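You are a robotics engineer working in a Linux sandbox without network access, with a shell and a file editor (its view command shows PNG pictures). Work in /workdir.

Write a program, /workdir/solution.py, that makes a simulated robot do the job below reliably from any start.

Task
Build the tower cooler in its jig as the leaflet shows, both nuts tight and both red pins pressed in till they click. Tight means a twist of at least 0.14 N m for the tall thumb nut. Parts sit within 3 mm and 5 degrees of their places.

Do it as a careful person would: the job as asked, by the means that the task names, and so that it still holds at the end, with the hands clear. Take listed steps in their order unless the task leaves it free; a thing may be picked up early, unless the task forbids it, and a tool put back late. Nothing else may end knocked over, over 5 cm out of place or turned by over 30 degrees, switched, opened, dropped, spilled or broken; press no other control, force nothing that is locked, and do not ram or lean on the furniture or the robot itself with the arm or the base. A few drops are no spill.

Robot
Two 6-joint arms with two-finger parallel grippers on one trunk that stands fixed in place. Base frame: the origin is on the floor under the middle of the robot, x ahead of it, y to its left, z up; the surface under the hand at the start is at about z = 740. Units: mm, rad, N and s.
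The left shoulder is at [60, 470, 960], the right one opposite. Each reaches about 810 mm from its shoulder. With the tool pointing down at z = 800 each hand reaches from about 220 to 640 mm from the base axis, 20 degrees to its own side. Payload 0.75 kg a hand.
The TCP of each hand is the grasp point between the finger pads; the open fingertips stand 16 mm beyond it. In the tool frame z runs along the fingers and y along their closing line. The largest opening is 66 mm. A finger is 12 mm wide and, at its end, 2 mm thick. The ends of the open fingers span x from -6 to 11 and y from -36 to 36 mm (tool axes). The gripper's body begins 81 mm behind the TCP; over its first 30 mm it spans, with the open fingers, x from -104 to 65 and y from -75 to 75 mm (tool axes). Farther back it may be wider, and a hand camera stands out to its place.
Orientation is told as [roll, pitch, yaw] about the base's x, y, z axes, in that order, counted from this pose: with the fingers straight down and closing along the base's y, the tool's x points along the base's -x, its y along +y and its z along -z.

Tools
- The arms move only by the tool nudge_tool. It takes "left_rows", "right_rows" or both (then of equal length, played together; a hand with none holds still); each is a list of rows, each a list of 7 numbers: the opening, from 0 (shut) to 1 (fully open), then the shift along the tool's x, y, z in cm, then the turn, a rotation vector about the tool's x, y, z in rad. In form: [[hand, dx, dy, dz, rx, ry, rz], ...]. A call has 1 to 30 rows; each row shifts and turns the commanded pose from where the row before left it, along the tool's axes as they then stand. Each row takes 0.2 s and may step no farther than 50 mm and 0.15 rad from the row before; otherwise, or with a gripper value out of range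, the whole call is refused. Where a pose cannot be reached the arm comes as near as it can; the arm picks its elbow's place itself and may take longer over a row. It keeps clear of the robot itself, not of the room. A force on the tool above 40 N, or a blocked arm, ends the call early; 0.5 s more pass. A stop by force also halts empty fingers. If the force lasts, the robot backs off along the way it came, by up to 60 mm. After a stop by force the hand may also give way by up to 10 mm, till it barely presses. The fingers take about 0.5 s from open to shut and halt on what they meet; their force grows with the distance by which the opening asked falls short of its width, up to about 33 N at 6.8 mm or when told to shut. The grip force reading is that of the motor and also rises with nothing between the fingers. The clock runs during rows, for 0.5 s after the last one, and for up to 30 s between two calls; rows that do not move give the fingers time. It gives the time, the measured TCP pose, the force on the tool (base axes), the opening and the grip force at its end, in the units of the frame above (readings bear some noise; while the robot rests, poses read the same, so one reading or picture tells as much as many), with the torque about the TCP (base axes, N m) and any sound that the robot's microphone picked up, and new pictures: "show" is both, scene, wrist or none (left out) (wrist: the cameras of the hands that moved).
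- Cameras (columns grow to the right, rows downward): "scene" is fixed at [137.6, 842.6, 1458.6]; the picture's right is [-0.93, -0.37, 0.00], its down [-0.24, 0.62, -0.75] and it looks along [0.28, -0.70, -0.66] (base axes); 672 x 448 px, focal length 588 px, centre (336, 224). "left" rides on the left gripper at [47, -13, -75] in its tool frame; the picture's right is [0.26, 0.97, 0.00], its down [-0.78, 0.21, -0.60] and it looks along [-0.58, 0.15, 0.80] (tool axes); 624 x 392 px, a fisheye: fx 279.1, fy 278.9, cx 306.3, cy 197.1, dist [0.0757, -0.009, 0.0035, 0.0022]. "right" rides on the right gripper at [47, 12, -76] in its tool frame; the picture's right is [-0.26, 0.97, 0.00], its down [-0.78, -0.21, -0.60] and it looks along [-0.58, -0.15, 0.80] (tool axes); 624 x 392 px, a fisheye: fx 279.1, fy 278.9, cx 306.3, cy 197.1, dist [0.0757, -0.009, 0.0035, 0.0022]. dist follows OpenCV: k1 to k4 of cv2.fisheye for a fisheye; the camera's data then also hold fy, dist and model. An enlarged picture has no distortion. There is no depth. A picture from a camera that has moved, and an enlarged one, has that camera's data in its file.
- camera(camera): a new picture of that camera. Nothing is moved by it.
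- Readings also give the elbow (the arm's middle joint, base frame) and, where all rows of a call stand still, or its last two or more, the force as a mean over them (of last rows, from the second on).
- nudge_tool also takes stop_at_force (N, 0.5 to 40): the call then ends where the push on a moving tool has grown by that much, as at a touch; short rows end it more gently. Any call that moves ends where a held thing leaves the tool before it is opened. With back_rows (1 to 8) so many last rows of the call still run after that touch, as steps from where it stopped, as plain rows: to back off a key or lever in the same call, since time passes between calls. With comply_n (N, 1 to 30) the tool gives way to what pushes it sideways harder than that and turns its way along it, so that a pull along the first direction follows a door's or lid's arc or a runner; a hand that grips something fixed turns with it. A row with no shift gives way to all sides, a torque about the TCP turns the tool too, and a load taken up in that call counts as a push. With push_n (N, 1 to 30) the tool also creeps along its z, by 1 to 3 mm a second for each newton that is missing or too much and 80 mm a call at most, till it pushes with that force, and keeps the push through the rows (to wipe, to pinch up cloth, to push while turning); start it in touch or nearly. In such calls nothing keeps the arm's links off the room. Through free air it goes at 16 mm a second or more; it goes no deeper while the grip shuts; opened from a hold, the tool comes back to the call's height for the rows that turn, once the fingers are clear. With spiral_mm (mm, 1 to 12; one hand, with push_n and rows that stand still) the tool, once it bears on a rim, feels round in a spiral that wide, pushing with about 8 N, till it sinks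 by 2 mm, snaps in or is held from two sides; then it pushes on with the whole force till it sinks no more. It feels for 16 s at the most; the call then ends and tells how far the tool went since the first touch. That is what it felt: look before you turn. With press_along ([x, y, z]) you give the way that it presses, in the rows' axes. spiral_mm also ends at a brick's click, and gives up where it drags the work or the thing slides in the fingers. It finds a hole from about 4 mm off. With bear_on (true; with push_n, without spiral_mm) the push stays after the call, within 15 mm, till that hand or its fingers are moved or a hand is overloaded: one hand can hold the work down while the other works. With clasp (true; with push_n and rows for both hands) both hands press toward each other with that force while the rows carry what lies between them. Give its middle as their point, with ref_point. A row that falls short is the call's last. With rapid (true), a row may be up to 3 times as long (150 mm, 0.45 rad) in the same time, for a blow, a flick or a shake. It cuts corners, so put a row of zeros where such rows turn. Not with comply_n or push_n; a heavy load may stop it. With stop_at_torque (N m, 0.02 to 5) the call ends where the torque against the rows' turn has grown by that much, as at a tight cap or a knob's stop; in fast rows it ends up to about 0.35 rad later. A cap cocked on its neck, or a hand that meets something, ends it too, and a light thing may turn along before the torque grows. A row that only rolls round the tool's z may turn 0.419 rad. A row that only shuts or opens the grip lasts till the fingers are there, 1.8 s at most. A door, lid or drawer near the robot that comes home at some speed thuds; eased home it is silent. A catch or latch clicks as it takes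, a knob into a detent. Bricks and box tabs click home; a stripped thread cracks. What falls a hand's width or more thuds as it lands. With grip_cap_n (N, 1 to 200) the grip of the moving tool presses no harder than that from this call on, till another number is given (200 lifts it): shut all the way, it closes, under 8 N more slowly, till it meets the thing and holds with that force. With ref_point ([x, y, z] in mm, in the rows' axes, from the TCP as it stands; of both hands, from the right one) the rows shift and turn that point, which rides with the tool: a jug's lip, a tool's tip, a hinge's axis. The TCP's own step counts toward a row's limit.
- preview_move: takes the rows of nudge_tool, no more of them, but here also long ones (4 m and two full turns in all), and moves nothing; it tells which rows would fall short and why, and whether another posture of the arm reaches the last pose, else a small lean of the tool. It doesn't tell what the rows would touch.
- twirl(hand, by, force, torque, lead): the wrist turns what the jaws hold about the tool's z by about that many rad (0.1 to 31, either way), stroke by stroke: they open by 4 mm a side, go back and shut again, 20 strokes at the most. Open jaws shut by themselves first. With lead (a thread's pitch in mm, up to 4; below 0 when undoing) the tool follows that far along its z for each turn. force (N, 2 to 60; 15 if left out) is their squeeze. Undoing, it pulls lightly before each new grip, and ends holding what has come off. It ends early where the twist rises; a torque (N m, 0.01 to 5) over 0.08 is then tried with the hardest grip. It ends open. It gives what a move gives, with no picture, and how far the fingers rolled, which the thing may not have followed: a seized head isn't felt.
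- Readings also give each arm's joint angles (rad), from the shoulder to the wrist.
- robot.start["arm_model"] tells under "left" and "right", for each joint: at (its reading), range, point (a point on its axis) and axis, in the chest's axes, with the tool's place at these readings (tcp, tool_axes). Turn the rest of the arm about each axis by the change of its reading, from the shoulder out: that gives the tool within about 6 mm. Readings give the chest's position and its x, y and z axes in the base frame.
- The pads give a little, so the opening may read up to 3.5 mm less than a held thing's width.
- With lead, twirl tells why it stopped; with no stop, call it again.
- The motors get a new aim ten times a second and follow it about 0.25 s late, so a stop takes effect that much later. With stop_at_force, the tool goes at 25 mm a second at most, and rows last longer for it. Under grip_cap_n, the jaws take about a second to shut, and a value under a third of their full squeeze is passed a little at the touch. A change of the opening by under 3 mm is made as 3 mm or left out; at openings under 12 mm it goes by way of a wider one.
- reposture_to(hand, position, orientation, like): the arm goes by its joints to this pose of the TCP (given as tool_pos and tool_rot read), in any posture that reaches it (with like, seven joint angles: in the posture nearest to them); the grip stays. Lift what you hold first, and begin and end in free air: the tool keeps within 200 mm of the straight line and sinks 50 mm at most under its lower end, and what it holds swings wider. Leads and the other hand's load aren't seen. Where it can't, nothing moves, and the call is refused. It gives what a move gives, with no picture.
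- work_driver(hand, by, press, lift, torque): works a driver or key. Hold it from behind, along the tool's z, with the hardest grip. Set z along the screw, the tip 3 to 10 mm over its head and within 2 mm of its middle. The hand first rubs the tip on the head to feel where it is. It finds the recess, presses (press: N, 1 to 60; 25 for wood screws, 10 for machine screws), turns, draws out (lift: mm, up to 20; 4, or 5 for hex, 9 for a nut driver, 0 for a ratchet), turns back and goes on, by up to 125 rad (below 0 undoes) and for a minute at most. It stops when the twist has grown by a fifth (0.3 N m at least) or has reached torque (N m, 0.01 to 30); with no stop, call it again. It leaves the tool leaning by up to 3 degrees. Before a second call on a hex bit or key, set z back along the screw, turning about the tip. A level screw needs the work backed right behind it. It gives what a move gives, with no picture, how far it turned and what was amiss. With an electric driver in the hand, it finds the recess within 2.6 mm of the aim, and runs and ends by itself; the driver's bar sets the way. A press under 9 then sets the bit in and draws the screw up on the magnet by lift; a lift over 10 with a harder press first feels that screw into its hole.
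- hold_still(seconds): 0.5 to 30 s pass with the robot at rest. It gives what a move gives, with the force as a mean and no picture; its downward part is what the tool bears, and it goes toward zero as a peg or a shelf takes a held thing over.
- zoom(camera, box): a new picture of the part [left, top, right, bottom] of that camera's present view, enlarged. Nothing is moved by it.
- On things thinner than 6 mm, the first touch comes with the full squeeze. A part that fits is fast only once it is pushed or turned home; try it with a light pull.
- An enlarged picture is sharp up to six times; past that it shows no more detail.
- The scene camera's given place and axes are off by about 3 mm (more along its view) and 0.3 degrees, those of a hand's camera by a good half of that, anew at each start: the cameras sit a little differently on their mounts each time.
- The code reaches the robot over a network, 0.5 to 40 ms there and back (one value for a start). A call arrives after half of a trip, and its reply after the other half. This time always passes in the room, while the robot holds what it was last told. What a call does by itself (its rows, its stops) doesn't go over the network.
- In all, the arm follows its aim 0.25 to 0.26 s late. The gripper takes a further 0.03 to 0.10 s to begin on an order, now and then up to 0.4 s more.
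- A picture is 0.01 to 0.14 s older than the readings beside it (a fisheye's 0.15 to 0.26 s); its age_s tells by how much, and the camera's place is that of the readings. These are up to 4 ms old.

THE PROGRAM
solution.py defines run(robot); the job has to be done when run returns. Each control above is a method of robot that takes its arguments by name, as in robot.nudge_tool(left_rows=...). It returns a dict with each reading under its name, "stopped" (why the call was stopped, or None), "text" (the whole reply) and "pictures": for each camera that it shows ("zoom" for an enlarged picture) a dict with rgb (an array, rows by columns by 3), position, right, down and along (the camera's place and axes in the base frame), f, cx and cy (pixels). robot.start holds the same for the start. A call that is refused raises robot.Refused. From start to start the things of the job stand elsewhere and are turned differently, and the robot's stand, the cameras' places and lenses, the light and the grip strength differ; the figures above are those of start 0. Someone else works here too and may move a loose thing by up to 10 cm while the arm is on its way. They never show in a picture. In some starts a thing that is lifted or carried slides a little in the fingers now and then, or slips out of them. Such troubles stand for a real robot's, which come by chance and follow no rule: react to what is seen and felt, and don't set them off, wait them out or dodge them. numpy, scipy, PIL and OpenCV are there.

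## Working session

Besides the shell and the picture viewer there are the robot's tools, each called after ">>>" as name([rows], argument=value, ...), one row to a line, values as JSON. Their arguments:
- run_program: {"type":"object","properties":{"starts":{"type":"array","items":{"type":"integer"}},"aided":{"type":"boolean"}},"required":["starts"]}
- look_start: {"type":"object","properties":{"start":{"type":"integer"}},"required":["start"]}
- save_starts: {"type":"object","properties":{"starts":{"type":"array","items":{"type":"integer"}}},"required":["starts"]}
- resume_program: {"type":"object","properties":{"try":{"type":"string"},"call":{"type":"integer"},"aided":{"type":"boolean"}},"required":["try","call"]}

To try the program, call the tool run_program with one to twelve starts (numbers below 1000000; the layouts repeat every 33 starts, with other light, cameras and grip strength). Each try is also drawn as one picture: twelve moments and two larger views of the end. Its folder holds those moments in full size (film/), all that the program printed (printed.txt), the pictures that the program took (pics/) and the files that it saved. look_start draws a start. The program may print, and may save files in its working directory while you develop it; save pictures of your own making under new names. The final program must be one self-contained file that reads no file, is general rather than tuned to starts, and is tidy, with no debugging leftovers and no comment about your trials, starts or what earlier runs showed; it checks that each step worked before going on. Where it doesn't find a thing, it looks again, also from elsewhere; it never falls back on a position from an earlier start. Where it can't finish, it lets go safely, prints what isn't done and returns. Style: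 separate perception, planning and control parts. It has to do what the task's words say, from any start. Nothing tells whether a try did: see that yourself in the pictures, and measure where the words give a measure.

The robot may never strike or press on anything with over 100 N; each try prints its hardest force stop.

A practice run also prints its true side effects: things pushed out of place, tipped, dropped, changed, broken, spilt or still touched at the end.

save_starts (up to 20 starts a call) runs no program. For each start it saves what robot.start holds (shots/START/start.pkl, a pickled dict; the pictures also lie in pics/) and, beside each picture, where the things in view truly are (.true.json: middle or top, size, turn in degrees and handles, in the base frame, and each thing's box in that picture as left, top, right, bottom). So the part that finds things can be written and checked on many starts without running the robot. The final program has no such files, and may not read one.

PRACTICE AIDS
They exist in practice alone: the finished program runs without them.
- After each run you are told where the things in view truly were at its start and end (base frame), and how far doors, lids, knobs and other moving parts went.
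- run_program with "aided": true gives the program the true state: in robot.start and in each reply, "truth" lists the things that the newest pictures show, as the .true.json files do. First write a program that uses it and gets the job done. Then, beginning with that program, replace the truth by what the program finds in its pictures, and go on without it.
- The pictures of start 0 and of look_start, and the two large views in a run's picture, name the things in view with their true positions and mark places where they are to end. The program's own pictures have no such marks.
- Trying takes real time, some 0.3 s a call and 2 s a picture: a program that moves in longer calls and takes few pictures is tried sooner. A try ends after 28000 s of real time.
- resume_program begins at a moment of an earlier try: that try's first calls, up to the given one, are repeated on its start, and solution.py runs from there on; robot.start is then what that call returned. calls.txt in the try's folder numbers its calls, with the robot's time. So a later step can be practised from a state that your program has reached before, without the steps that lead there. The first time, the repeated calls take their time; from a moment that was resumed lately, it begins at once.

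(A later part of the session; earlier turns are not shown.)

```bash
cd /workdir; cp -r src src_036; cat src/e_world.py; cat src/c_kinematics.py; ls -t /tmp/*.py | head
```

```text
# =====================================================================================
# Perception: a Kalman filter over the arms' errors and the things' poses
# =====================================================================================

class Angles:
    """Errors of the six joints' readings."""

    def __init__(self):
        self.value = np.zeros(6)

    def correct(self, change):
        self.value = self.value + change


class Frame:
    """A pose that the filter corrects."""

    def __init__(self, T):
        self.T = T

    def correct(self, change):
        self.T = self.T @ step(change)


class Thing(Frame):
    """Its pose is told in the base frame, or in that of its parent: a hand or a fixture."""

    def __init__(self, kind, T):
        super().__init__(T)
        self.kind, self.parent, self.home, self.thread, self.tints = kind, None, None, None, []

    @property
    def shape(self):
        return self.kind.shape

    def where(self):
        return self.T if self.parent is None else self.parent.where() @ self.T

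    def middle(self):
        return carry(self.where(), self.shape.middle)

    def top_spots(self):
        """Points on its upper side where a fingertip can bear on it."""
        cloud, middle = carry(self.where(), self.shape.cloud), self.middle()
        along = self.where()[:3, np.ptp(self.shape.corners, axis=0).argmax()] * (1, 1, 0)
        sides = (0, -0.4, 0.4) if self.kind in PLATES else (0,)
        spots = [middle + along * side * self.shape.radius for side in sides]
        if self.kind is PIPE:
            spots = carry(self.where(), [(0, 0, 3), (0, LEG, 45), (0, -LEG, 45)])
        return [np.r_[spot[:2], height_near(cloud, spot, 6)] for spot in spots]


class Hand:
    """What is known of one hand: its readings, their errors, its camera's mount and its load."""

    OFFSET = np.diag(rad([0.7, 0.5, 0.5, 3.0, 3.0, 3.0]) ** 2)
    SLOP = np.diag(rad([0.06, 0.06, 0.08, 0.25, 0.25, 0.25]) ** 2)
    MOUNT = spread(1.5, 0.2)

    def __init__(self, name, start):
        self.name, self.lens = name, start["pictures"][name]
        self.given_mount = inv(read_pose(start, name)) @ camera_pose(self.lens)
        self.offset, self.slop, self.mount = Angles(), Angles(), Frame(self.given_mount)
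        self.chain = Chain(name, self.offset)
        self.read(start)
        self.slop_at, self.load, self.shunned = self.reading, None, []

    def read(self, reply):
        self.reading = self.chain.joints(read_pose(reply, self.name))
        self.width = reply[self.name + "_width"]

    def error(self):
        return self.offset.value + self.slop.value

    def joints(self):
        return self.reading + self.error()

    def where(self):
        return self.chain.pose(self.joints())


def on_table(T, shift_mm, turn_deg, loose=0.15):
    """The covariance of a thing at T that may slide and turn on the table."""
    axes = np.kron(np.eye(2), T[:3, :3].T)
    return axes @ np.diag(np.r_[shift_mm, shift_mm, loose, rad([loose, loose, turn_deg])] ** 2) @ axes.T


class World:
    """All that is known of the scene, with one covariance for all of it."""

    MISFIT = spread(0.2, 0.2)

    def __init__(self, start):
        self.unknowns, self.P, self.things = [], np.zeros((0, 0)), []
        self.hands = [Hand(name, start) for name in ("left", "right")]
        for hand in self.hands:
            self.distrust(hand)

    def distrust(self, hand):
        """Forget all that has been learnt about the hand's errors."""
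        hand.offset.value, hand.slop.value, hand.mount.T = np.zeros(6), np.zeros(6), hand.given_mount
        for unknown, doubt in ((hand.offset, hand.OFFSET), (hand.slop, hand.SLOP), (hand.mount, hand.MOUNT)):
            self.renew(unknown, doubt)

    def renew(self, unknown, doubt):
        """Forget what ties the unknown to all others, and give it this covariance."""
        if unknown not in self.unknowns:
            unknown.slot = slice(len(self.P), len(self.P) + 6)
            self.unknowns.append(unknown)
            self.P = np.pad(self.P, (0, 6))
        self.P[unknown.slot] = self.P[:, unknown.slot] = 0
        self.loosen(unknown, doubt)

    def loosen(self, unknown, doubt):
        self.P[unknown.slot, unknown.slot] += doubt

    def put(self, thing, T, doubt, parent=None):
        if thing not in self.things:
            self.things.append(thing)
        for hand in self.hands:
            hand.load = thing if hand is parent else None if hand.load is thing else hand.load
        thing.T, thing.parent = T, parent
        self.renew(thing, doubt)
        return thing

    def forget(self, thing):
        self.put(thing, thing.where(), np.zeros((6, 6)))
        self.things.remove(thing)

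    def all(self, kind):
        return [thing for thing in self.things if thing.kind is kind]

    def missing(self, kinds=PARTS):
        return [kind for kind in kinds if len(self.all(kind)) < kind.count]

    def moved(self, hand, reading):
        """The part of a hand's error that hangs on its posture fades as the arm moves."""
        keep = np.exp(-np.abs(reading - hand.slop_at).max() / 0.8)
        slot, hand.slop_at = hand.slop.slot, reading
        hand.slop.value = hand.slop.value * keep
        self.P[slot] *= keep
        self.P[:, slot] *= keep
        self.loosen(hand.slop, (1 - keep ** 2) * hand.SLOP)

    def update(self, model, seen, gain, misfit):
        """Take in a pose. `model` gives its expected value and slopes; `gain` is what it tells."""
        total = np.zeros(len(self.P))
        for _ in range(3):
            expected, H = model()
            S = H @ self.P @ H.T + misfit
            K = np.linalg.solve(S, H @ self.P).T
            change = K @ (gap(expected, seen) + H @ total) - total
            for unknown in self.unknowns:
                if change[unknown.slot].any():
                    unknown.correct(change[unknown.slot])
            total += change
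        self.P -= K @ (S - np.linalg.inv(gain + np.linalg.inv(S))) @ K.T
        self.P = (self.P + self.P.T) / 2

    def aim_view(self, view):
        """Bring the view's camera pose up to date."""
        self.moved(view.hand, view.reading)
        view.at = view.hand.chain.pose(view.reading + view.hand.error()) @ view.hand.mount.T

    def camera_slopes(self, view, T, held=False):
        hand, H = view.hand, np.zeros((6, len(self.P)))
        H[:, hand.mount.slot] = -adjoint(inv(T))
        if not held:
            slopes = hand.chain.slopes(view.reading + hand.error())
            H[:, hand.offset.slot] = H[:, hand.slop.slot] = -adjoint(inv(hand.mount.T @ T)) @ slopes
        return H

    def expect(self, view, thing):
        """The thing's pose in the view's axes, and its slopes over the unknowns."""
        self.aim_view(view)
        held = thing.parent is view.hand
        T = inv(view.hand.mount.T) @ thing.T if held else inv(view.at) @ thing.where()
        H = self.camera_slopes(view, T, held)
        H[:, thing.slot] = np.eye(6)
        if isinstance(thing.parent, Thing):
            H[:, thing.parent.slot] = adjoint(inv(thing.T))
        return T, H

    def camera_doubt(self, view, T):
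        """What the hand's errors alone add to the covariance of a pose T in the view's axes."""
        H = self.camera_slopes(view, T)
        return H @ self.P @ H.T + self.MISFIT

    def in_front(self, view, shape, T, apart=()):
        """The things that may hide part of the shape, in the view's axes."""
        middle, found = carry(T, shape.middle), []
        for thing in self.things:
            if thing in apart or (isinstance(thing.parent, Hand) and thing.parent is not view.hand):
                continue
            U = inv(view.hand.mount.T) @ thing.T if thing.parent is view.hand else inv(view.at) @ thing.where()
            other = carry(U, thing.shape.middle)
            along = np.clip(other @ middle / (middle @ middle), 0, 1)
            if norm(other - along * middle) < thing.shape.radius + along * shape.radius:
                found.append((thing.shape, U, 0.5 if thing.parent is view.hand else -0.3))
        return found

    def hidden(self, thing, eye):
        """How much of the thing the others hide from the eye."""
        points = carry(thing.where(), thing.shape.cloud[::len(thing.shape.cloud) // 60 + 1])
        backs = [(other.shape, inv(other.where())) for other in self.things if other is not thing]
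        return np.any([shape.hides(carry(back, eye), carry(back, points)) for shape, back in backs], axis=0).mean()

    def match(self, view, thing, shape=None, apart=(), play=0.0, **where):
        """Fit the thing to the view within what the filter and some more play allow; nothing is taken in."""
        shape = shape or thing.shape
        T, H = self.expect(view, thing)
        others = self.in_front(view, shape, T, (thing, *apart))
        return seek(view, shape, T, H @ self.P @ H.T + self.MISFIT + play, others, **where)

    def match_widely(self, view, thing, play, changes, good):
        """Unless the thing matches well as expected, try it changed in these ways; it gets the play if that helps."""
        fit, T = self.match(view, thing), self.expect(view, thing)[0]
        if fit.score < good:
            fits = [self.match(view, thing, play=play, start=T @ change, most=28) for change in changes]
            other = max(fits, key=lambda other: other.score)
            if other.score > fit.score + 0.07:
                debug("widely", round(fit.score, 2), round(other.score, 2))
                self.loosen(thing, play)
                return other
        return fit

    def accept(self, view, thing, fit):
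        """Take in a fit. The size of a small round thing tells little about how far away it is."""
        depth = np.r_[inv(fit.T)[:3, 3], 0, 0, 0] * 0.2 / thing.shape.radius * thing.kind.round
        self.update(lambda: self.expect(view, thing), fit.T, fit.info, self.MISFIT + np.outer(depth, depth))

    def observe(self, view, thing, least=0.35, **how):
        """Fit the thing, and take the fit in if it matches well enough."""
        fit = self.match(view, thing, **how)
        if fit.score >= least:
            self.accept(view, thing, fit)
        return fit


# =====================================================================================
# Kinematics of one arm
# =====================================================================================

POINTING_DOWN = np.diag([-1.0, 1, -1])


def read_pose(reply, hand):
    R = Rotation.from_euler("xyz", reply[hand + "_tool_rot"]).as_matrix() @ POINTING_DOWN
    return pose(R, reply[hand + "_tool_pos"])


def camera_pose(picture):
    u, _, v = np.linalg.svd(np.array([picture["right"], picture["down"], picture["along"]]).T)
    return pose(u @ v, picture["position"])


class Chain:
    """Shoulder, elbow and a spherical wrist, always in the posture with the elbow up."""

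    UPPER, CRANK, FORE, HAND = np.hypot(300, 60), np.arctan2(60, 300), 300.0, 200.0
    REACH = 599.0
    LOW = np.array([-2.9, -1.7, 0.2, -2.75, 0.2, -3.0])
    HIGH = np.array([2.9, 1.2, 2.8, 2.75, 2.12, 3.0])

    def __init__(self, hand, offset):
        self.side, self.offset = 1 if hand == "right" else -1, offset
        self.shoulder = np.array([60.0, -470.0 * self.side, 960.0])

    def links(self, q):
        """The forearm's frame, the tool's pose, and each joint's axis and a point on it."""
        s = self.side
        swing = rot_z(s * q[0])
        elbow = self.shoulder + swing @ rot_y(q[1]) @ (60.0, 0, 300.0)
        fore = swing @ rot_y(q[1] + q[2])
        wrist = elbow + self.FORE * fore[:, 2]
        rolled = fore @ rot_z(s * q[3])
        R = rolled @ rot_y(q[4]) @ rot_z(s * q[5])
        axes = [s * UP, swing[:, 1], swing[:, 1], s * fore[:, 2], rolled[:, 1], s * R[:, 2]]
        points = [self.shoulder, self.shoulder, elbow, wrist, wrist, wrist]
        return pose(fore, elbow), pose(R, wrist + self.HAND * R[:, 2]), np.array(axes), np.array(points)

    def pose(self, q):
        return self.links(q)[1]

    def slopes(self, q):
        """The tool's step, in its own axes, for a turn of each joint."""
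        _, T, axes, points = self.links(q)
        return np.c_[np.cross(axes, T[:3, 3] - points) @ T[:3, :3], axes @ T[:3, :3]].T

    def span(self, T):
        return np.linalg.norm(T[..., :3, 3] - self.HAND * T[..., :3, 2] - self.shoulder, axis=-1)

    def joints(self, T, reach=605.5):
        """The angles for one pose or an array of them; a wrist beyond the reach is drawn in."""
        x, y, z = np.moveaxis(T[..., :3, 3] - self.HAND * T[..., :3, 2] - self.shoulder, -1, 0)
        d = np.clip(self.span(T), 50, reach)
        swing = np.arctan2(y, x)
        lift = np.arctan2(np.hypot(x, y), z) - self.CRANK - np.arccos(
            (self.UPPER ** 2 + d * d - self.FORE ** 2) / (2 * self.UPPER * d))
        bend = self.CRANK + np.arccos((d * d - self.UPPER ** 2 - self.FORE ** 2) / (2 * self.UPPER * self.FORE))
        ca, sa, cp, sp = np.cos(swing), np.sin(swing), np.cos(lift + bend), np.sin(lift + bend)
        fore = np.stack([ca * cp, sa * cp, -sp, -sa, ca, 0 * ca, ca * sp, sa * sp, cp], -1)
        M = fore.reshape(*fore.shape[:-1], 3, 3) @ T[..., :3, :3]
        return np.stack([self.side * swing, lift, bend, self.side * np.arctan2(M[..., 1, 2], M[..., 0, 2]),
                         np.arccos(np.clip(M[..., 2, 2], -1, 1)),
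                         self.side * np.arctan2(M[..., 2, 1], -M[..., 2, 0])], -1)

    def play(self, q):
        """How far each joint is from the nearer end of its range."""
        return np.minimum(q - self.offset.value - self.LOW, self.HIGH + self.offset.value - q)

    def reaches(self, T):
        """Whether the arm gets to the pose, if only just."""
        return self.span(T) < self.REACH + 3 and self.play(self.joints(T)).min() > -0.02

    def strain(self, T):
        """How awkward the posture is: 0 when easy, infinite out of reach."""
        q, spare = self.joints(T), self.REACH - self.span(T)
        room = self.play(q)
        cost = (np.maximum(1 - room / 0.3, 0) ** 2).sum(-1) * 2 + np.maximum(1 - spare / 30, 0) ** 3 * 6
        return np.where((room.min(-1) > 0) & (spare > 0), cost + 0.25 * q[..., 3] ** 2, np.inf)
/tmp/c8.py
/tmp/p.py
/tmp/e.py
/tmp/c9.py
/tmp/c7.py
/tmp/c6.py
/tmp/c5.py
/tmp/c4.py
/tmp/c3.py
/tmp/c2.py
```

```bash
cd /workdir; cat /tmp/p.py; echo -----; cat /tmp/e.py; echo ----; cat /tmp/c9.py; echo; cat dev/x_roll.py; cat dev/ed.py
```

```text
exec(open('/workdir/dev/lib.py').read())
import glob
rows=[]
for f in sorted(glob.glob('/workdir/runs/03[01456]_start*/raw/*_pick*.pkl')):
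    d=pickle.load(open(f,'rb'))
    if not any(KINDS[n] in PLATES for n,T,p in d['things']): continue
    v=load_raw(f); col=None
    for k,T,p in v.things:
        if k not in PLATES or (v.at@T)[2,3]>750: continue
        m=carry(T,k.shape.middle)
        if m[2]<30 or norm(v.pixels(m)-v.size/2)>90: continue
        col=col or Colours(v); sh=silhouette(v,k.shape,T)>0
        for s,U,_ in v.screens: sh&=silhouette(v,s,U,8)==0
        rows.append((k.name,round(float(np.percentile(col.warmth[sh],70)-col.white),2),round(float(np.median(col.light[sh])),2),f[14:]))
for k in PLATES:
    a=np.array([r[1:3] for r in rows if r[0]==k.name]); print(k,len(a),np.percentile(a[:,0],[0,1,5,50,95,99,100]),np.percentile(a[:,1],[0,5,50,95,100]))
for r in sorted(r for r in rows if r[0]=='copper pack')[:6]: print(r)
for r in sorted(r for r in rows if r[0]=='aluminium pack')[-6:]: print(r)
-----
from ed import *
sub('c_kinematics','''    def strain(self, T):''','''    def reaches(self, T):
        """Whether the arm gets to the pose, if only just."""
        return self.span(T) < self.REACH + 3 and self.play(self.joints(T)).min() > -0.02

    def strain(self, T):''')
cut('i_handle','''        arm.line(tool(seat.entry + 23), 80)''','''        now, free, rubs, push =''','''        arm.line(tool(seat.entry + 23), 80)
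        for aim in seat.entry + np.array([17, 12, 8, 5, 4, 3.2, 2.4, 1.6]):
            free.append(arm.ease(tool(aim)))
            now = offset()
            if free[-1] > 8 and now[2] > aim + 4:
                return False
            if len(free) == 2:
                target = shift(*self.measure(arm, thing, seat)) @ target
            if len(free) > 3 and (norm(now[:2]) < 0.9 or now[2] < seat.entry + 1.2):
                break
''')
sub('i_handle','''        chain, room = arm.chain, Room(self.world)
        lowest''','''        chain, room, free = arm.chain, Room(self.world), []
        lowest''')
cut('i_handle','''    def seat_part(self''','''    def views_of''','''    def seat_part(self, arm, thing, seat):
        def tool(height, aside=0.0):
            return self.jig.T @ shift(aside, 0, height) @ target @ inv(thing.T)

        target = self.line_up(arm, thing, seat)
        for wider in (0, 0.5, 1):
            if not all(arm.chain.reaches(tool(height)) for height in (seat.short, seat.entry + 17)):
                break
            if self.insert(arm, thing, seat, target, wider):
                self.release(arm)
                self.tower.enter(seat, thing, target)
                arm.line(shift(z=35) @ arm.hand.where(), 80, rest=1)
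                return
            arm.line(tool(seat.entry + 30, seat.aside), 60)
        arm.hand.shunned.append(tool(0))
        raise Mishap(f"the {thing.kind} would not go into its seat")

''')
sub('f_plan','''        heights = seat.short, (seat.short + seat.entry) / 2, seat.entry + 25
        return Holds(room, hand, seat.kind, [target], heights, 0, self.RELEASE_GAP, 4.0, grips)
''','''        """A fan is best held by its faces, so that its foot cannot swing into the fins."""
        heights = seat.short, (seat.short + seat.entry) / 2, seat.entry + 25
        holds = Holds(room, hand, seat.kind, [target], heights, 0, self.RELEASE_GAP, 4.0, grips)
        holds.cost += 10 * (seat.kind is FAN) * np.abs([[grip.T[1, 1]] for grip in holds.grips])
        return holds
''')
cut('i_handle','''        arm, T = self.touch(hand, thing, T)
        for push in pushes:''','''        arm.line(shift(z=35) @ T, 60)''','''        arm, T = self.touch(hand, thing, T)
        aim, drift = T[:2, 3].copy(), np.zeros(2)
        for push in pushes:
            if not arm.clicks and norm(drift) < 4:
                T[:3, 3] = *(T[:2, 3] - drift), hand.where()[2, 3]
                arm.press([T] * 3, [-push * UP] * 3)
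                drift = hand.where()[:2, 3] - aim
                debug("pushed", push, hand.where()[:3, 3] - thing.top_spots()[0], arm.force(), arm.clicks, drift)
''')
----
import glob,re,numpy as np
num=lambda a:[float(x) for x in re.findall(r'-?\d+\.?\d*',a)]
rows=[]
for f in sorted(glob.glob('/workdir/runs/03[45]*/log.txt')):
    L=open(f).read().split('\n'); E=[]; first=True; kind=None
    for i,l in enumerate(L):
        if 'MOVE' in l: kind=l.split('MOVE')[1][:8]
        if 'load fit' in l: first=True; E=[]
        if 'eased' in l: E.append(num(l.split('eased')[1]))
        if '  at ' in l and first and len(E)==2:
            first=False; rows.append((E[-1][2],E[-1][3],E[-2][2],E[-2][3],kind,f.split('/')[-2],i))
print(len(rows))
for r in sorted(rows)[-14:]: print(r)
print()
for r in sorted(rows,key=lambda r:r[1])[-10:]: print(r)

def run(robot):
    robot=Spy(robot); job=Job(robot); arm=job.arms[0]; ch=arm.chain
    for a in job.arms: a.reposture(a.hand.reading)
    job.scout.park(job.arms[1])
    u=unit(np.array([505.,-466,0])); side=np.arctan2(u[1],u[0])
    R=rot_z(side)@rot_y(rad(-26))@POINTING_DOWN
    for span in (597,587):
        w=ch.shoulder+np.r_[u[:2]*np.sqrt(span**2-110**2),110]
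        T=min((pose(R@rot_z(r),w+200*R[:,2]) for r in rad([0,180])),key=lambda T:abs(ch.joints(T)[5]))
        debug('span',ch.span(T),T[:3,3],np.degrees(ch.joints(T)))
        arm.reposture(ch.joints(T)); arm.opening=28.
        for mode in ('rows','stop','joints','joints+grip'):
            arm.reposture(ch.joints(shift(z=20)@T))
            for back in (11,6,2,0): arm.ease(T@shift(z=-back))
            arm.poise(T); Z=[]
            for k in range(12):
                ang=(-1)**k*rad(12.5); t0=arm.reply['t']
                if mode=='rows': arm.roll(28.,ang)
                elif mode=='stop': arm.roll(28. if k%2 else 17.5,ang,stop_at_torque=1.0)
                else:
                    if mode!='joints': arm.set_opening(28. if k%2 else 17.5)
                    command=arm.poised+(0,0,0,0,0,ch.side*ang); U=ch.pose(command)
                    turn = Rotation.from_matrix(U[:3, :3] @ POINTING_DOWN).as_euler("xyz")
                    arm.take(robot.reposture_to(hand=arm.name, position=U[:3, 3].tolist(), orientation=turn.tolist(), like=np.insert(command, 2, 0).tolist())); arm.command=command
                    arm.goal=arm.turning_point=np.r_[arm.goal[:5],command[5]]
                d=arm.hand.where()[:3,3]-T[:3,3]; Z.append(d)
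                debug(mode,d,np.degrees(arm.hand.reading-arm.command),round(arm.reply['t']-t0,1),round(arm.twist(),3))
            print(span,mode,'mean',np.round(np.mean(Z[1:],0),1),'ptp',np.round(np.ptp(Z[1:],axis=0),1))
    finish()
def _p(path):
    return '/workdir/src/'+path+('' if path.endswith('.py') else '.py')
def sub(path, old, new):
    p=_p(path); s=open(p).read()
    assert s.count(old)==1,(s.count(old),old[:70]); open(p,'w').write(s.replace(old,new))
def cut(path, start, end, new):
    """Replace from `start` up to (not including) `end`; end=None means to the end of the file."""
    p=_p(path); s=open(p).read()
    assert s.count(start)==1,(s.count(start),start); a=s.index(start); b=len(s) if end is None else s.index(end,a+1)
    open(p,'w').write(s[:a]+new+s[b:])
```

```bash
cd /workdir; grep -n "CHECKPOINT\|screw\|wrung\|centre\|TROUBLE\|twists" runs/036_start115/log.txt | sed -n 1,140p | cut -c1-220
```

```text
28:[37 58] CHECKPOINT 0 call 37 cpu 16 wall 126
75:[70 102] CHECKPOINT 1 call 70 cpu 20 wall 193
118:[101 130] CHECKPOINT 2 call 101 cpu 22 wall 230
157:[130 155] CHECKPOINT 3 call 130 cpu 23 wall 267
201:[162 183] CHECKPOINT 4 call 162 cpu 25 wall 309
244:[193 219] CHECKPOINT 5 call 193 cpu 30 wall 381
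291:[226 270] screw left 165.0 9.104980777492274
300:[235 280]   centre [-1.48 -0.27 -1.7 ] [-0.05  0.   -0.14 -0.01  0.13  0.  ] [ 0.09  1.81  0.49  0.11 -0.12  0.61]
301:[236 281]   centre [-0.6  -1.58 -2.03] [-0.08  0.   -0.31 -0.02  0.24  0.  ] [ 0.15  1.82  0.57  0.01 -0.11 -0.62]
302:[237 282]   centre [-1.33 -0.97 -0.73] [-0.11  0.   -0.37 -0.03  0.19  0.  ] [ 0.2   1.69  0.71 -0.08 -0.04  0.83]
303:[238 283]   centre [-0.23 -1.09 -0.57] [-0.13  0.   -0.41 -0.04  0.16  0.  ] [ 0.23  1.68  0.74 -0.17 -0.05 -0.37]
304:[239 284]   centre [-0.37 -0.21 -0.71] [-0.14  0.   -0.47 -0.04  0.27  0.  ] [ 0.19  1.72  0.72 -0.01 -0.29 -0.75]
305:[240 287] wrung 6.3 120 0.011 20.7 18.1 [ 1.9 -3.   2.4] False
306:[241 290]   centre [-1.76  1.15  2.57] [-0.14  0.   -0.26 -0.04  0.17  0.  ] [ 0.12  1.67  0.2   0.09  0.03 -0.66]
307:[242 293] wrung 5.99 120 0.017 20.9 18.6 [-3.7  4.8  0.8] False
308:[243 295]   centre [0.3  0.2  1.85] [-0.13  0.   -0.11 -0.04 -0.08  0.  ] [ 0.13  1.41  0.68 -0.   -0.   -0.42]
309:[244 300] wrung 5.67 120 0.057 20.9 16.4 [-3.4  4.2 -0.3] False
310:[245 302]   centre [ 1.21 -0.02 -1.94] [-0.11  0.   -0.27 -0.03  0.06  0.  ] [ 0.13  1.48  1.17 -0.12 -0.59 -0.1 ]
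311:[246 305] wrung 5.36 120 0.062 20.9 16.6 [-2.3  3.3 -2.7] False
312:[247 307]   centre [-0.72  0.7   1.46] [-0.1   0.   -0.15 -0.03 -0.02  0.  ] [ 0.12  1.44  0.7  -0.05 -0.24 -0.6 ]
313:[248 310] wrung 5.05 120 0.068 20.4 32.9 [-4.3  6.2 -0.6] False
314:[249 312]   centre [-0.63  0.98  3.46] [-0.08  0.    0.14 -0.03 -0.34  0.  ] [ 0.04  1.23  0.61  0.08  0.03 -0.59]
315:[250 316] wrung 4.74 120 0.034 20.7 33.1 [-4.8  5.9 -0.5] False
316:[251 318]   centre [-2.16  1.4   3.71] [-0.08  0.    0.44 -0.03 -0.54  0.  ] [ 0.09  1.22  0.28 -0.01  0.03 -0.36]
317:[252 321] wrung 4.42 120 0.054 20.7 33.0 [-1.  -0.4  2.5] False
318:[253 324]   centre [ 0.04 -0.88 -0.55] [-0.1   0.    0.4  -0.04 -0.52  0.  ] [ 0.12  1.21  0.89  0.13 -0.35 -0.66]
319:[254 327] wrung 4.11 120 0.013 20.4 33.3 [-0.2  1.1  0. ] False
320:[255 329]   centre [ 0.37 -0.   -0.56] [-0.1   0.    0.35 -0.04 -0.48  0.  ] [ 0.1   1.36  0.62 -0.01 -0.12 -0.25]
321:[256 333] wrung 3.8 120 0.066 20.4 33.0 [ 0.5 -0.5 -0.3] False
322:[257 335]   centre [ 1.12 -0.4  -1.13] [-0.09  0.    0.26 -0.03 -0.46  0.  ] [ 0.07  1.25  1.01  0.04 -0.33 -0.7 ]
325:[259 338] wrung 3.49 120 0.018 20.9 33.4 [ 5.3 -6.2 -1.5] True
326:[260 339]   centre [0.25 1.18 0.41] [-0.07  0.    0.29 -0.03 -0.4   0.  ] [ 0.04  1.41  0.47  0.06 -0.16  0.37]
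327:[261 340] wrung 3.49 4 0.019 21.1 33.4 [ 0.4 -2.7  0. ] False
328:[262 341] wrung 3.47 4 -0.003 21.1 32.8 [ 1.2 -2.6 -0.4] False
329:[263 342] wrung 3.46 4 0.029 21.1 32.6 [ 2.4 -3.2  0.9] False
330:[264 344]   centre [-0.55  1.29  0.83] [-0.05  0.    0.36 -0.02 -0.38  0.  ] [ 0.04  1.4   0.36 -0.08 -0.12 -0.63]
331:[265 347] wrung 3.45 120 0.021 20.6 32.6 [-3.2  3.   0.6] False
332:[266 349]   centre [-1.29  1.3   3.14] [-0.03  0.    0.62 -0.02 -0.58  0.  ] [-0.    1.31 -0.    0.04  0.26 -0.68]
333:[267 352] wrung 3.14 120 0.012 20.7 32.8 [-0.7 -1.   1.3] False
334:[268 354]   centre [-0.72  1.1   1.21] [-0.01  0.    0.72 -0.01 -0.61  0.  ] [-0.01  1.25  0.27 -0.02 -0.11 -0.65]
335:[269 357] wrung 2.83 120 0.006 20.6 33.1 [ 0.5 -0.3  0.8] False
336:[270 359]   centre [-1.11  1.01  3.2 ] [ 0.    0.    0.98 -0.01 -0.86  0.  ] [-0.01  1.38 -0.5  -0.01  0.71 -0.24]
337:[271 363] wrung 2.52 120 0.005 20.9 33.0 [-7.5  8.3 -0.5] False
338:[272 365]   centre [-0.94  0.86  3.13] [ 0.01  0.    1.24 -0.01 -1.12  0.  ] [-0.01  1.03 -0.03 -0.03  0.32 -0.68]
339:[273 369] wrung 2.2 120 0.028 20.9 32.9 [-3.3  4.9  1.8] False
340:[274 371]   centre [ 0.97 -0.72 -1.13] [ 0.01  0.    1.15 -0.01 -1.1   0.  ] [ 0.01  1.29  0.04 -0.01  0.4  -0.7 ]
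343:[276 374] wrung 1.89 120 -0.036 21.1 32.9 [-0.3  1.1 -5.9] True
344:[277 375]   centre [ 2.31 -1.44 -2.31] [ 0.07  0.    0.95  0.01 -1.    0.  ] [-0.18  1.12  0.73 -0.02 -0.17  0.62]
345:[278 376] wrung 1.89 4 0.033 21.1 33.6 [-4.1  6.1  0.3] False
346:[279 377] wrung 1.88 4 -0.032 21.1 33.0 [0.4 0.5 0.6] False
347:[280 378] wrung 1.87 4 0.032 21.1 32.8 [-0.1  0.8 -0.5] False
348:[281 379]   centre [0.5  0.09 0.46] [ 0.09  0.    0.99  0.02 -1.1   0.  ] [-0.12  1.17  0.25  0.04  0.33 -0.61]
351:[283 381] wrung 1.86 120 0.03 20.9 33.1 [ 2.9 -4.1 -5.7] True
352:[284 383]   centre [-0.35  0.46  0.39] [ 0.08  0.    1.02  0.01 -1.09  0.  ] [-0.11  1.21  0.15  0.13  0.23  0.36]
353:[285 384] wrung 1.86 4 0.036 22.0 33.2 [-2.2  2.4  2.7] False
354:[286 385] wrung 1.85 4 0.047 22.0 32.7 [-1.7  2.   2.3] False
355:[287 386] wrung 1.84 4 0.051 22.0 32.8 [-1.5  1.9  1.5] False
356:[288 387]   centre [-0.14 -0.12 -0.33] [ 0.07  0.    1.    0.01 -1.04  0.  ] [-0.05  1.11  0.47 -0.02 -0.07 -0.8 ]
357:[289 391] wrung 1.83 120 0.04 21.1 33.4 [-1.8  1.9 -0.1] False
358:[290 393]   centre [ 0.6  -0.62 -2.81] [ 0.06  0.    0.76  0.01 -0.77  0.  ] [-0.06  1.34  0.54  0.02 -0.23 -0.84]
359:[291 397] wrung 1.51 120 0.039 21.0 32.3 [-1.3  1.9 -0.8] False
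360:[292 399]   centre [ 1.58 -0.77 -3.36] [ 0.07  0.    0.48  0.02 -0.52  0.  ] [-0.07  1.47  0.6  -0.04 -0.16 -0.85]
361:[293 402] wrung 1.2 120 0.021 20.7 32.8 [-0.1  0.9 -3. ] False
362:[294 405]   centre [-0.07  0.24 -1.56] [ 0.07  0.    0.35  0.02 -0.3   0.  ] [-0.08  1.54  0.37 -0.02 -0.22 -0.83]
363:[295 408] wrung 0.89 120 0.107 15.3 32.8 [-14.   16.7  10.1] False
364:[296 409]   centre [-2.14  0.66 -0.  ] [ 0.    0.    0.35 -0.   -0.2   0.  ] [ 0.1   1.64 -0.03  0.03  0.03 -0.63]
365:[297 411] wrung 0.58 4 0.027 21.4 33.1 [-5.   4.1  0.6] False
366:[298 412] wrung 0.57 4 0.129 21.1 33.1 [-4.   4.5 -1.1] False
367:[299 412] wrung 0.56 4 0.173 21.0 32.7 [-5.6  5.5  0.6] False
368:[300 413]   centre [-1.8  -1.63  0.26] [-0.06  0.    0.38 -0.02 -0.41  0.  ] [ 0.21  1.61 -0.02 -0.14  0.66  0.31]
369:[301 414] wrung 0.55 4 0.198 21.3 33.0 [-6.   5.6  0. ] False
370:[302 415] wrung 0.53 4 0.261 21.3 33.2 [-3.1  1.5  0.5] False
371:[303 416] wrung 0.52 4 0.165 21.3 32.8 [-0.1 -2.3  7. ] False
372:[304 417]   centre [ 0.09 -0.17  0.53] [-0.05  0.    0.42 -0.02 -0.5   0.  ] [ 0.07  1.51  0.11 -0.05  0.37 -0.45]
373:[305 418] wrung 0.51 4 0.06 21.8 33.1 [-0.6  0.5  2.9] False
374:[306 419] wrung 0.5 4 0.158 21.6 33.4 [ 0.  -0.6  1.4] False
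375:[307 420] wrung 0.49 4 0.235 21.4 32.5 [-1.1 -0.5  2.5] False
376:[308 421] twists 0.48 0.03 [0.16 0.25 0.23]
380:[312 426] CHECKPOINT 6 call 312 cpu 35 wall 792
449:[376 546] screw left 25.0 26.132882286802168
458:[385 560]   centre [-0.18  0.67 -0.08] [-0.02  0.   -0.   -0.   -0.03  0.  ] [-0.04  2.09  0.01  0.31  0.41  0.18]
459:[386 561]   centre [-2.3  -2.32 -2.8 ] [ 0.04  0.   -0.27  0.02  0.18  0.  ] [-0.15  1.99  0.85 -0.03 -0.31 -0.36]
460:[387 562]   centre [-1.6   2.16 -1.98] [-0.01  0.   -0.45  0.01  0.26  0.  ] [ 0.07  1.86  1.16  0.03 -0.42  0.51]
461:[388 564]   centre [-3.01  0.82 -2.57] [-0.05  0.   -0.68  0.01  0.36  0.  ] [ 0.15  1.86  1.46 -0.2  -0.55  0.  ]
462:[389 565]   centre [1.47 0.39 1.72] [-0.07  0.   -0.52 -0.    0.21  0.  ] [ 0.1   1.74  0.96 -0.01 -0.23  0.31]
463:[390 566]   centre [-1.58  0.43 -1.61] [-0.09  0.   -0.67 -0.    0.31  0.  ] [ 0.14  1.8   1.44 -0.1  -0.59 -0.49]
464:[391 567]   centre [0.91 0.29 1.04] [-0.11  0.   -0.57 -0.01  0.22  0.  ] [ 0.12  1.7   1.2   0.03 -0.4   0.62]
465:[392 568]   centre [ 0.38  0.43 -0.34] [-0.12  0.   -0.6  -0.01  0.31  0.  ] [ 0.13  1.89  1.    0.01 -0.43 -0.53]
466:[393 570] wrung 6.3 25 0.036 20.9 17.6 [ 2.1 -2.9  0.5] False
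467:[394 571]   centre [-0.06 -0.01 -1.11] [-0.13  0.   -0.7  -0.01  0.49  0.  ] [ 0.12  2.03  0.92 -0.01 -0.48 -0.59]
468:[395 573] wrung 6.24 25 0.073 20.9 17.6 [ 2.5 -3.8  1. ] False
469:[396 574]   centre [6.66 1.27 7.78] [-0.13  0.    0.01 -0.03 -0.04  0.  ] [ 0.14  1.71 -0.33  0.    0.59  0.05]
470:[397 576] wrung 6.18 25 0.023 18.1 0.8 [ 0.8 -2.3 -1.1] False
471:[398 577]   centre [-1.5  -1.14 -1.58] [-0.1   0.   -0.14 -0.02  0.06  0.  ] [-0.    1.81  0.91  0.18 -0.34 -0.81]
472:[399 579] wrung 6.12 25 0.051 17.4 1.1 [ 4.4 -7.1  1. ] False
473:[400 580]   centre [2.79 0.   3.18] [-0.08  0.    0.15 -0.03 -0.16  0.  ] [ 0.03  1.65  0.3   0.13  0.08 -0.81]
474:[401 582] wrung 6.06 25 0.03 17.5 0.4 [ 5.5 -6.4 -0.8] False
475:[402 583]   centre [2.72 0.83 4.27] [-0.09  0.    0.54 -0.05 -0.56  0.  ] [ 0.13  1.52  0.03 -0.07  0.53 -0.11]
476:[403 585] wrung 6.0 25 0.057 17.6 1.4 [-5.4  2.5 -1.8] False
477:[404 586]   centre [ 1.11 -1.29 -0.21] [-0.05  0.    0.52 -0.03 -0.41  0.  ] [ 0.02  1.69  0.31 -0.14 -0.15 -0.5 ]
478:[405 587] wrung 5.94 25 0.033 17.9 1.1 [-1.7 -0.8 -0.5] False
479:[406 588]   centre [-0.2   0.68  0.23] [-0.07  0.    0.54 -0.04 -0.47  0.  ] [ 0.08  1.64  0.33  0.09  0.12 -0.41]
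480:[407 590] wrung 5.88 25 0.03 18.1 0.1 [-1.  -0.3  0.9] False
481:[408 591]   centre [-1.65  0.3  -2.15] [-0.09  0.    0.34 -0.04 -0.29  0.  ] [ 0.12  1.71  0.69 -0.03 -0.28 -0.35]
482:[409 593] wrung 5.83 25 0.089 17.4 0.3 [ 5.6 -6.4  1.9] False
483:[410 594]   centre [-2.71 -0.88 -1.46] [-0.07  0.    0.2  -0.03 -0.34  0.  ] [ 0.07  1.66  0.86 -0.14  0.02 -0.14]
484:[411 596] wrung 5.77 25 0.016 17.5 1.3 [-4.9  1.4 -0.6] False
485:[412 597]   centre [-1.71 -0.25 -1.41] [-0.07  0.    0.07 -0.03 -0.28  0.  ] [ 0.07  1.51  1.31 -0.02 -0.46 -0.61]
486:[413 598] wrung 5.71 25 0.082 17.6 0.5 [ 2.1 -3.4 -0.3] False
487:[414 600]   centre [2.95 0.67 4.07] [-0.07  0.    0.45 -0.04 -0.63  0.  ] [ 0.08  1.36  0.51  0.03  0.22 -0.6 ]
488:[415 601] wrung 5.65 25 0.06 17.9 0.8 [ 4.  -5.  -0.8] False
489:[416 603]   centre [-1.2   0.66 -1.5 ] [-0.1   0.    0.31 -0.04 -0.51  0.  ] [ 0.15  1.64  0.79 -0.01 -0.1  -0.39]
490:[417 604] wrung 5.59 25 0.073 18.1 0.6 [ 0.8 -1.6  0. ] False
491:[418 606]   centre [ 1.88 -0.39  2.02] [-0.08  0.    0.5  -0.04 -0.65  0.  ] [ 0.09  1.46  0.52 -0.15  0.09 -0.37]
492:[419 608] wrung 5.53 25 0.074 17.4 0.3 [-3.9  0.8 -2. ] False
493:[420 609]   centre [-1.02  0.37 -1.22] [-0.09  0.    0.39 -0.04 -0.55  0.  ] [ 0.16  1.59  0.78 -0.14 -0.1  -0.57]
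494:[421 610] wrung 5.47 25 -0.001 17.6 0.3 [-5.6  2.6 -1.1] False
495:[422 611]   centre [-0.36 -0.39 -0.13] [-0.08  0.    0.37 -0.04 -0.57  0.  ] [ 0.12  1.36  1.17 -0.17 -0.36 -0.51]
496:[423 613] wrung 5.41 25 0.101 17.9 0.6 [-6.9  3.3 -0.7] False
497:[424 614]   centre [0.54 0.62 1.49] [-0.1   0.    0.51 -0.05 -0.76  0.  ] [ 0.18  1.05  1.49 -0.16 -0.49 -0.11]
498:[425 616] wrung 5.35 25 0.017 18.2 0.9 [-9.1  4.7 -0.3] False
499:[426 617]   centre [2.61 0.07 2.75] [-0.09  0.    0.77 -0.06 -0.94  0.  ] [ 0.08  1.12  0.91  0.03 -0.19 -0.58]
500:[427 618] wrung 5.29 25 0.146 0.0 25.0 [ 2.4 -9.8  2.4] False
501:[428 620] twists 5.29 0.15 [0.11]
510:[437 627]   centre [-1.03  0.63 -3.13] [-0.02  0.   -0.28  0.01  0.38  0.  ] [ 0.01  2.77 -0.75  0.07  0.56  0.62]
511:[438 628]   centre [ 0.88 -0.34  0.51] [-0.01  0.   -0.24  0.01  0.39  0.  ] [ 0.05  2.88 -1.53 -0.33  1.26  0.02]
512:[439 629]   centre [-1.99  2.44 -2.89] [-0.06  0.   -0.5   0.01  0.56  0.  ] [ 0.11  2.23  0.63  0.11 -0.31  0.32]
513:[440 630]   centre [-4.12  0.15 -2.87] [-0.09  0.   -0.76  0.01  0.59  0.  ] [ 0.09  2.24  0.87  0.04 -0.1  -0.46]
514:[441 632]   centre [-2.72  1.89 -2.06] [-0.12  0.   -0.95  0.01  0.58  0.  ] [ 0.11  1.9   1.69  0.19 -0.66  0.69]
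515:[442 633]   centre [0.39 0.1  0.84] [-0.12  0.   -0.87  0.    0.49  0.  ] [ 0.09  2.01  0.98  0.08 -0.25 -0.47]
516:[443 634]   centre [2.84 0.37 4.  ] [-0.11  0.   -0.5  -0.01  0.14  0.  ] [ 0.07  1.6   1.08  0.13 -0.26 -0.07]
517:[444 635] wrung 5.29 25 0.047 17.4 1.1 [-6.4  2.6 -1. ] False
518:[445 636]   centre [5.72 0.18 5.31] [-0.09  0.   -0.02 -0.02 -0.11  0.  ] [ 0.07  1.68  0.23 -0.04  0.02 -0.34]
519:[446 638] wrung 5.23 25 0.053 17.5 0.8 [-3.2  0.2 -2.1] False
520:[447 639]   centre [-0.27 -0.63 -0.64] [-0.07  0.   -0.08 -0.02 -0.04  0.  ] [ 0.04  1.7   1.08  0.01 -0.55 -0.51]
521:[448 640] wrung 5.17 25 0.04 17.8 0.4 [ 1.7 -3.6  0.3] False
522:[449 642]   centre [-0.33 -0.53 -1.05] [-0.06  0.   -0.18 -0.01  0.1   0.  ] [ 0.06  1.81  0.98 -0.1  -0.56 -0.52]
523:[450 643] wrung 5.11 25 -0.012 18.1 0.5 [ 2.  -3.3  0.3] False
524:[451 644]   centre [-1.95 -0.28 -1.21] [-0.05  0.   -0.29 -0.    0.09  0.  ] [ 0.07  1.66  1.45 -0.06 -0.62 -0.66]
525:[452 646] wrung 5.05 25 0.11 17.4 0.5 [ 4.9 -5.7 -0.7] False
```

```bash
cd /workdir; grep -n "def best_stroke" -A48 src/f_plan.py; grep -h "screw " runs/03[456]_start*/log.txt | awk '{print $4,$5,int($6)}' | sort | uniq -c | sort -k4,4n | tail -40
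```

```text
432:def best_stroke(world, nut, foot):
433-    """The hand and the tool's poses for a long roll that turns the nut, with as little lean as reach allows.
434-
435-    A deep grip well within reach is tried first, then ever tighter ones."""
436-    room, best = Room(world, [nut], spare=-1.5), (0.0, None, None)
437-    for height, reach, need, enough in ((25.5, 580, 2, 11), (29.5, 587, 2, 4), (29.5, 587, 1, 3),
438-                                        (30, 593, 1, 3), (31, 597, -0.5, 0)):
439-        for hand, side in itertools.product(world.hands, rad(np.arange(0, 360, 6))):
440-            axes = np.array([pose(rot_z(side) @ rot_y(lean) @ POINTING_DOWN, foot + height * UP)
441-                             for lean in rad(np.arange(40))])
442-            axes = axes @ shift(z=4 - FINGER_TIP)
443-            within = np.flatnonzero(hand.chain.span(axes) < reach)
444-            if len(within) and (within[0] or not side):
445-                tools = rolls_about(room, hand.chain, axes[within[0]], need)
446-                merit = min(len(tools) - 1, 24) * (1 - 1.5 * lean_of(axes[within[0]]) ** 2 - 0.003 * within[0])
447-                if merit > best[0]:
448-                    best = merit, hand, tools
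449-        if best[0] > enough:
450-            break
451-    debug("stroke", height, reach, need, best[0])
452-    return best[1:]
453-
454-
455-def best_poke(room, hand, points, shifts, most_lean):
456-    """The cost and the tool's pose at which the fingertips best bear on one of the points, with room for the shifts."""
457-    ways = itertools.product(*(rad(np.arange(0, end, by)) for end, by in ((most_lean + 1, 4), (360, 15), (360, 45))))
458-    turns = np.array([pose(rot_z(side) @ rot_y(lean) @ POINTING_DOWN @ rot_z(roll)) for lean, side, roll in ways])
459-    edges = np.c_[-np.tanh(turns[:, 2, :2] / 0.12) * (4.5, POKING_OPENING / 2 + 1), np.full(len(turns), FINGER_TIP)]
460-    turns[:, :3, 3] = -np.einsum("ijk,ik->ij", turns[:, :3, :3], edges)
461-    tools = np.concatenate([shift(*point) @ turns for point in points])
462-    cost = 6 * lean_of(tools) ** 2 + 12 * tools[:, 2, 1] ** 2
463-    cost += np.max([hand.chain.strain(shift(*by) @ tools) for by in shifts], axis=0)
464-    for index in np.argsort(cost)[:min(600, np.isfinite(cost).sum())]:
465-        postures = (hand.chain.joints(shift(*by) @ tools[index]) for by in shifts[::-1])
466-        if all(room.clearance(hand.chain, q, POKING_OPENING, 4) > 3 for q in postures):
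467-            return cost[index], tools[index]
468-    return np.inf, None
      1 left 110.0 0
      1 left 70.0 0
      1 right 90.0 0
      2 left 165.0 0
      4 left 115.0 0
     11 left 160.0 0
     14 right 160.0 0
      1 left 165.0 1
      2 right 165.0 1
      1 left 130.0 2
      1 right 95.0 2
      1 right 90.0 3
      3 right 95.0 3
      1 right 95.0 4
      1 right 95.0 5
      3 right 84.99999999999999 7
      1 left 165.0 8
      1 left 80.0 8
      2 right 75.0 9
      3 left 165.0 9
      1 right 75.0 10
      2 left 75.0 10
      1 left 65.0 11
      1 right 110.0 11
      1 right 65.0 12
      2 left 25.0 17
      1 right 20.0 18
      1 right 29.999999999999996 18
      3 left 25.0 19
      1 left 25.0 20
      2 left 25.0 25
      5 left 25.0 26
```

```bash
cd /workdir; cat runs/037*/printed.txt; grep "rows\|stop" runs/037*/log.txt | head -30 | cut -c1-200; grep -n "note_tint\|sort_plates\|tints" src/*.py
```

```text
597 rows mean [-0.1  0.2  0.6] ptp [ 1.5  1.5 13.7]
597 stop mean [0.1 0.4 1.7] ptp [ 2.   1.6 12.9]
597 joints mean [-0.6  1.2 -9. ] ptp [1.  1.5 7.1]
597 joints+grip mean [-0.7  0.8 -7.7] ptp [ 1.3  0.9 11.1]
587 rows mean [-1.1  0.5 -5.4] ptp [1.2 0.8 3.7]
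587 stop mean [0.2 0.3 1.5] ptp [1.5 1.6 5.4]
587 joints mean [-0.3  0.9 -3.6] ptp [1.2 1.1 3. ]
587 joints+grip mean [0.2 0.5 0.3] ptp [1.2 1.4 5.6]
597 rows mean [-0.2 -0.4  2.8] ptp [0.8 1.  8. ]
597 stop mean [-0.6  0.2 -3.7] ptp [1.1 1.6 4. ]
597 joints mean [-0.6  0.2 -2.9] ptp [0.9 1.1 7.9]
597 joints+grip mean [-0.8  0.6 -5.9] ptp [1.1 1.4 5.6]
587 rows mean [0.2 0.6 1.8] ptp [1.5 1.9 3.8]
587 stop mean [-0.1  0.3 -0.6] ptp [1.2 1.1 2.5]
587 joints mean [0.  0.3 0.6] ptp [1.5 1.1 4.7]
587 joints+grip mean [-0.  -0.3  2.5] ptp [1.  0.6 3.6]
runs/037_start115/log.txt:[10 11] rows [-0.67  0.99 -3.94] [-0.03  1.97  0.86  0.03 -0.12  0.34] 0.9 0.017
runs/037_start115/log.txt:[11 12] rows [-0.27  0.69 -3.64] [ 0.    1.88  1.04 -0.12 -0.42 -0.37] 0.9 -0.002
runs/037_start115/log.txt:[12 13] rows [ 0.03 -0.11  2.56] [-0.02  1.8   0.09  0.08  0.3   0.39] 1.0 0.026
runs/037_start115/log.txt:[13 14] rows [ 0.13  0.69 -0.64] [-0.    1.78  0.71 -0.19 -0.15 -0.42] 0.9 -0.013
runs/037_start115/log.txt:[14 15] rows [ 0.23  0.59 -1.14] [-0.03  1.82  0.71 -0.09 -0.22  0.33] 0.9 -0.028
runs/037_start115/log.txt:[15 16] rows [-0.47 -0.01 -1.04] [ 0.01  1.93  0.47  0.08  0.02 -0.61] 0.9 0.017
runs/037_start115/log.txt:[16 17] rows [-1.07  0.79 -4.94] [ 0.01  1.83  1.33  0.01 -0.49  0.65] 0.9 0.01
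runs/037_start115/log.txt:[17 18] rows [ 0.03 -0.11  4.26] [ 0.02  1.62  0.15 -0.07  0.31 -0.47] 0.9 0.01
runs/037_start115/log.txt:[18 18] rows [-0.37  0.09  0.46] [ 0.    1.74  0.58  0.04 -0.01  0.41] 0.9 -0.017
runs/037_start115/log.txt:[19 20] rows [ 0.43 -0.71  8.76] [ 0.03  1.68 -0.76 -0.02  0.93 -0.1 ] 1.2 0.021
runs/037_start115/log.txt:[20 21] rows [-0.17  0.29  1.66] [ 0.03  1.53  0.79 -0.13 -0.15  0.15] 1.1 0.033
runs/037_start115/log.txt:[21 22] rows [0.03 0.49 0.06] [-0.02  1.79  0.54 -0.06 -0.01 -0.59] 0.9 0.029
runs/037_start115/log.txt:[27 27] stop [-0.27  1.29 -6.04] [-0.05  1.81  1.6  -0.05 -0.83  0.47] 1.2 0.016
runs/037_start115/log.txt:[28 28] stop [-0.67  1.09 -3.34] [-0.02  1.8   1.09 -0.04 -0.26 -0.73] 1.3 -0.011
runs/037_start115/log.txt:[29 29] stop [-0.67  0.89 -3.14] [-0.05  1.85  0.95  0.13 -0.19  0.39] 1.3 0.012
runs/037_start115/log.txt:[30 31] stop [ 0.03  0.49 -0.34] [-0.03  1.62  1.   -0.02 -0.39 -0.26] 1.6 -0.031
runs/037_start115/log.txt:[31 32] stop [-0.87  0.69 -3.84] [-0.03  1.62  1.58  0.14 -0.72  0.21] 1.3 -0.021
runs/037_start115/log.txt:[32 33] stop [-0.47  1.19  0.86] [-0.06  1.61  0.71  0.06  0.16 -0.67] 1.3 -0.011
runs/037_start115/log.txt:[33 35] stop [ 0.13  1.09 -0.94] [-0.04  1.62  1.07 -0.13 -0.35  0.54] 1.5 0.011
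runs/037_start115/log.txt:[34 36] stop [-0.27  0.09  2.66] [-0.05  1.56  0.54  0.23  0.06 -0.86] 1.3 -0.026
runs/037_start115/log.txt:[35 38] stop [ 1.13 -0.41  4.66] [-0.06  1.66  0.09  0.07  0.03  0.39] 1.4 0.029
runs/037_start115/log.txt:[36 39] stop [ 1.03 -0.01  7.36] [-0.05  1.5  -0.11 -0.03  0.39 -0.48] 1.3 -0.024
runs/037_start115/log.txt:[37 40] stop [ 1.03 -0.11  9.06] [-0.05  1.55 -0.52  0.    0.74  0.42] 1.1 -0.013
runs/037_start115/log.txt:[38 41] stop [ 1.03 -0.41  5.66] [-0.09  1.79 -0.38  0.2   0.46 -0.7 ] 1.1 -0.025
runs/037_start115/log.txt:[91 89] rows [-0.19 -0.32 -3.64] [ 0.02  2.21  0.35  0.05 -0.12  0.29] 1.0 0.009
runs/037_start115/log.txt:[92 90] rows [-1.39  0.28 -5.54] [ 0.06  2.23  0.58  0.02  0.03 -0.24] 1.1 0.022
runs/037_start115/log.txt:[93 91] rows [-1.09  0.08 -5.34] [ 0.09  2.18  0.68 -0.12 -0.17  0.67] 0.9 0.016
runs/037_start115/log.txt:[94 92] rows [-1.29  0.28 -6.54] [ 0.03  2.18  0.88  0.11 -0.31 -0.74] 0.9 -0.038
runs/037_start115/log.txt:[95 93] rows [-0.49  0.58 -4.64] [ 0.03  2.2   0.51 -0.14 -0.02  0.74] 0.9 0.015
runs/037_start115/log.txt:[96 94] rows [-0.79  0.68 -5.44] [ 0.03  2.14  0.77 -0.12 -0.2  -0.37] 0.9 -0.037
src/e_world.py:32:        self.kind, self.parent, self.home, self.thread, self.tints = kind, None, None, None, []
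src/e_x_find.py:209:    def note_tint(self, thing):
src/e_x_find.py:213:            thing.tints.append((np.median(colours.light[shown]), warmth))
src/e_x_find.py:285:def sort_plates(world, finders):
src/e_x_find.py:296:            finder.note_tint(thing)
src/e_x_find.py:297:        light, warmth = np.transpose(thing.tints or [looks[thing.kind]])
src/e_x_find.py:301:        if thing.kind is not kinds[index]: debug("plate", thing.T[:2, 3].round(), thing.kind, "->", kinds[index], np.round(np.array(thing.tints, float), 1).tolist())
src/h_scout.py:117:        sort_plates(world, finders)
src/h_scout.py:176:        sort_plates(world, finders)
src/i_handle.py:40:            sort_plates(world, [Finder(world, view)])
```

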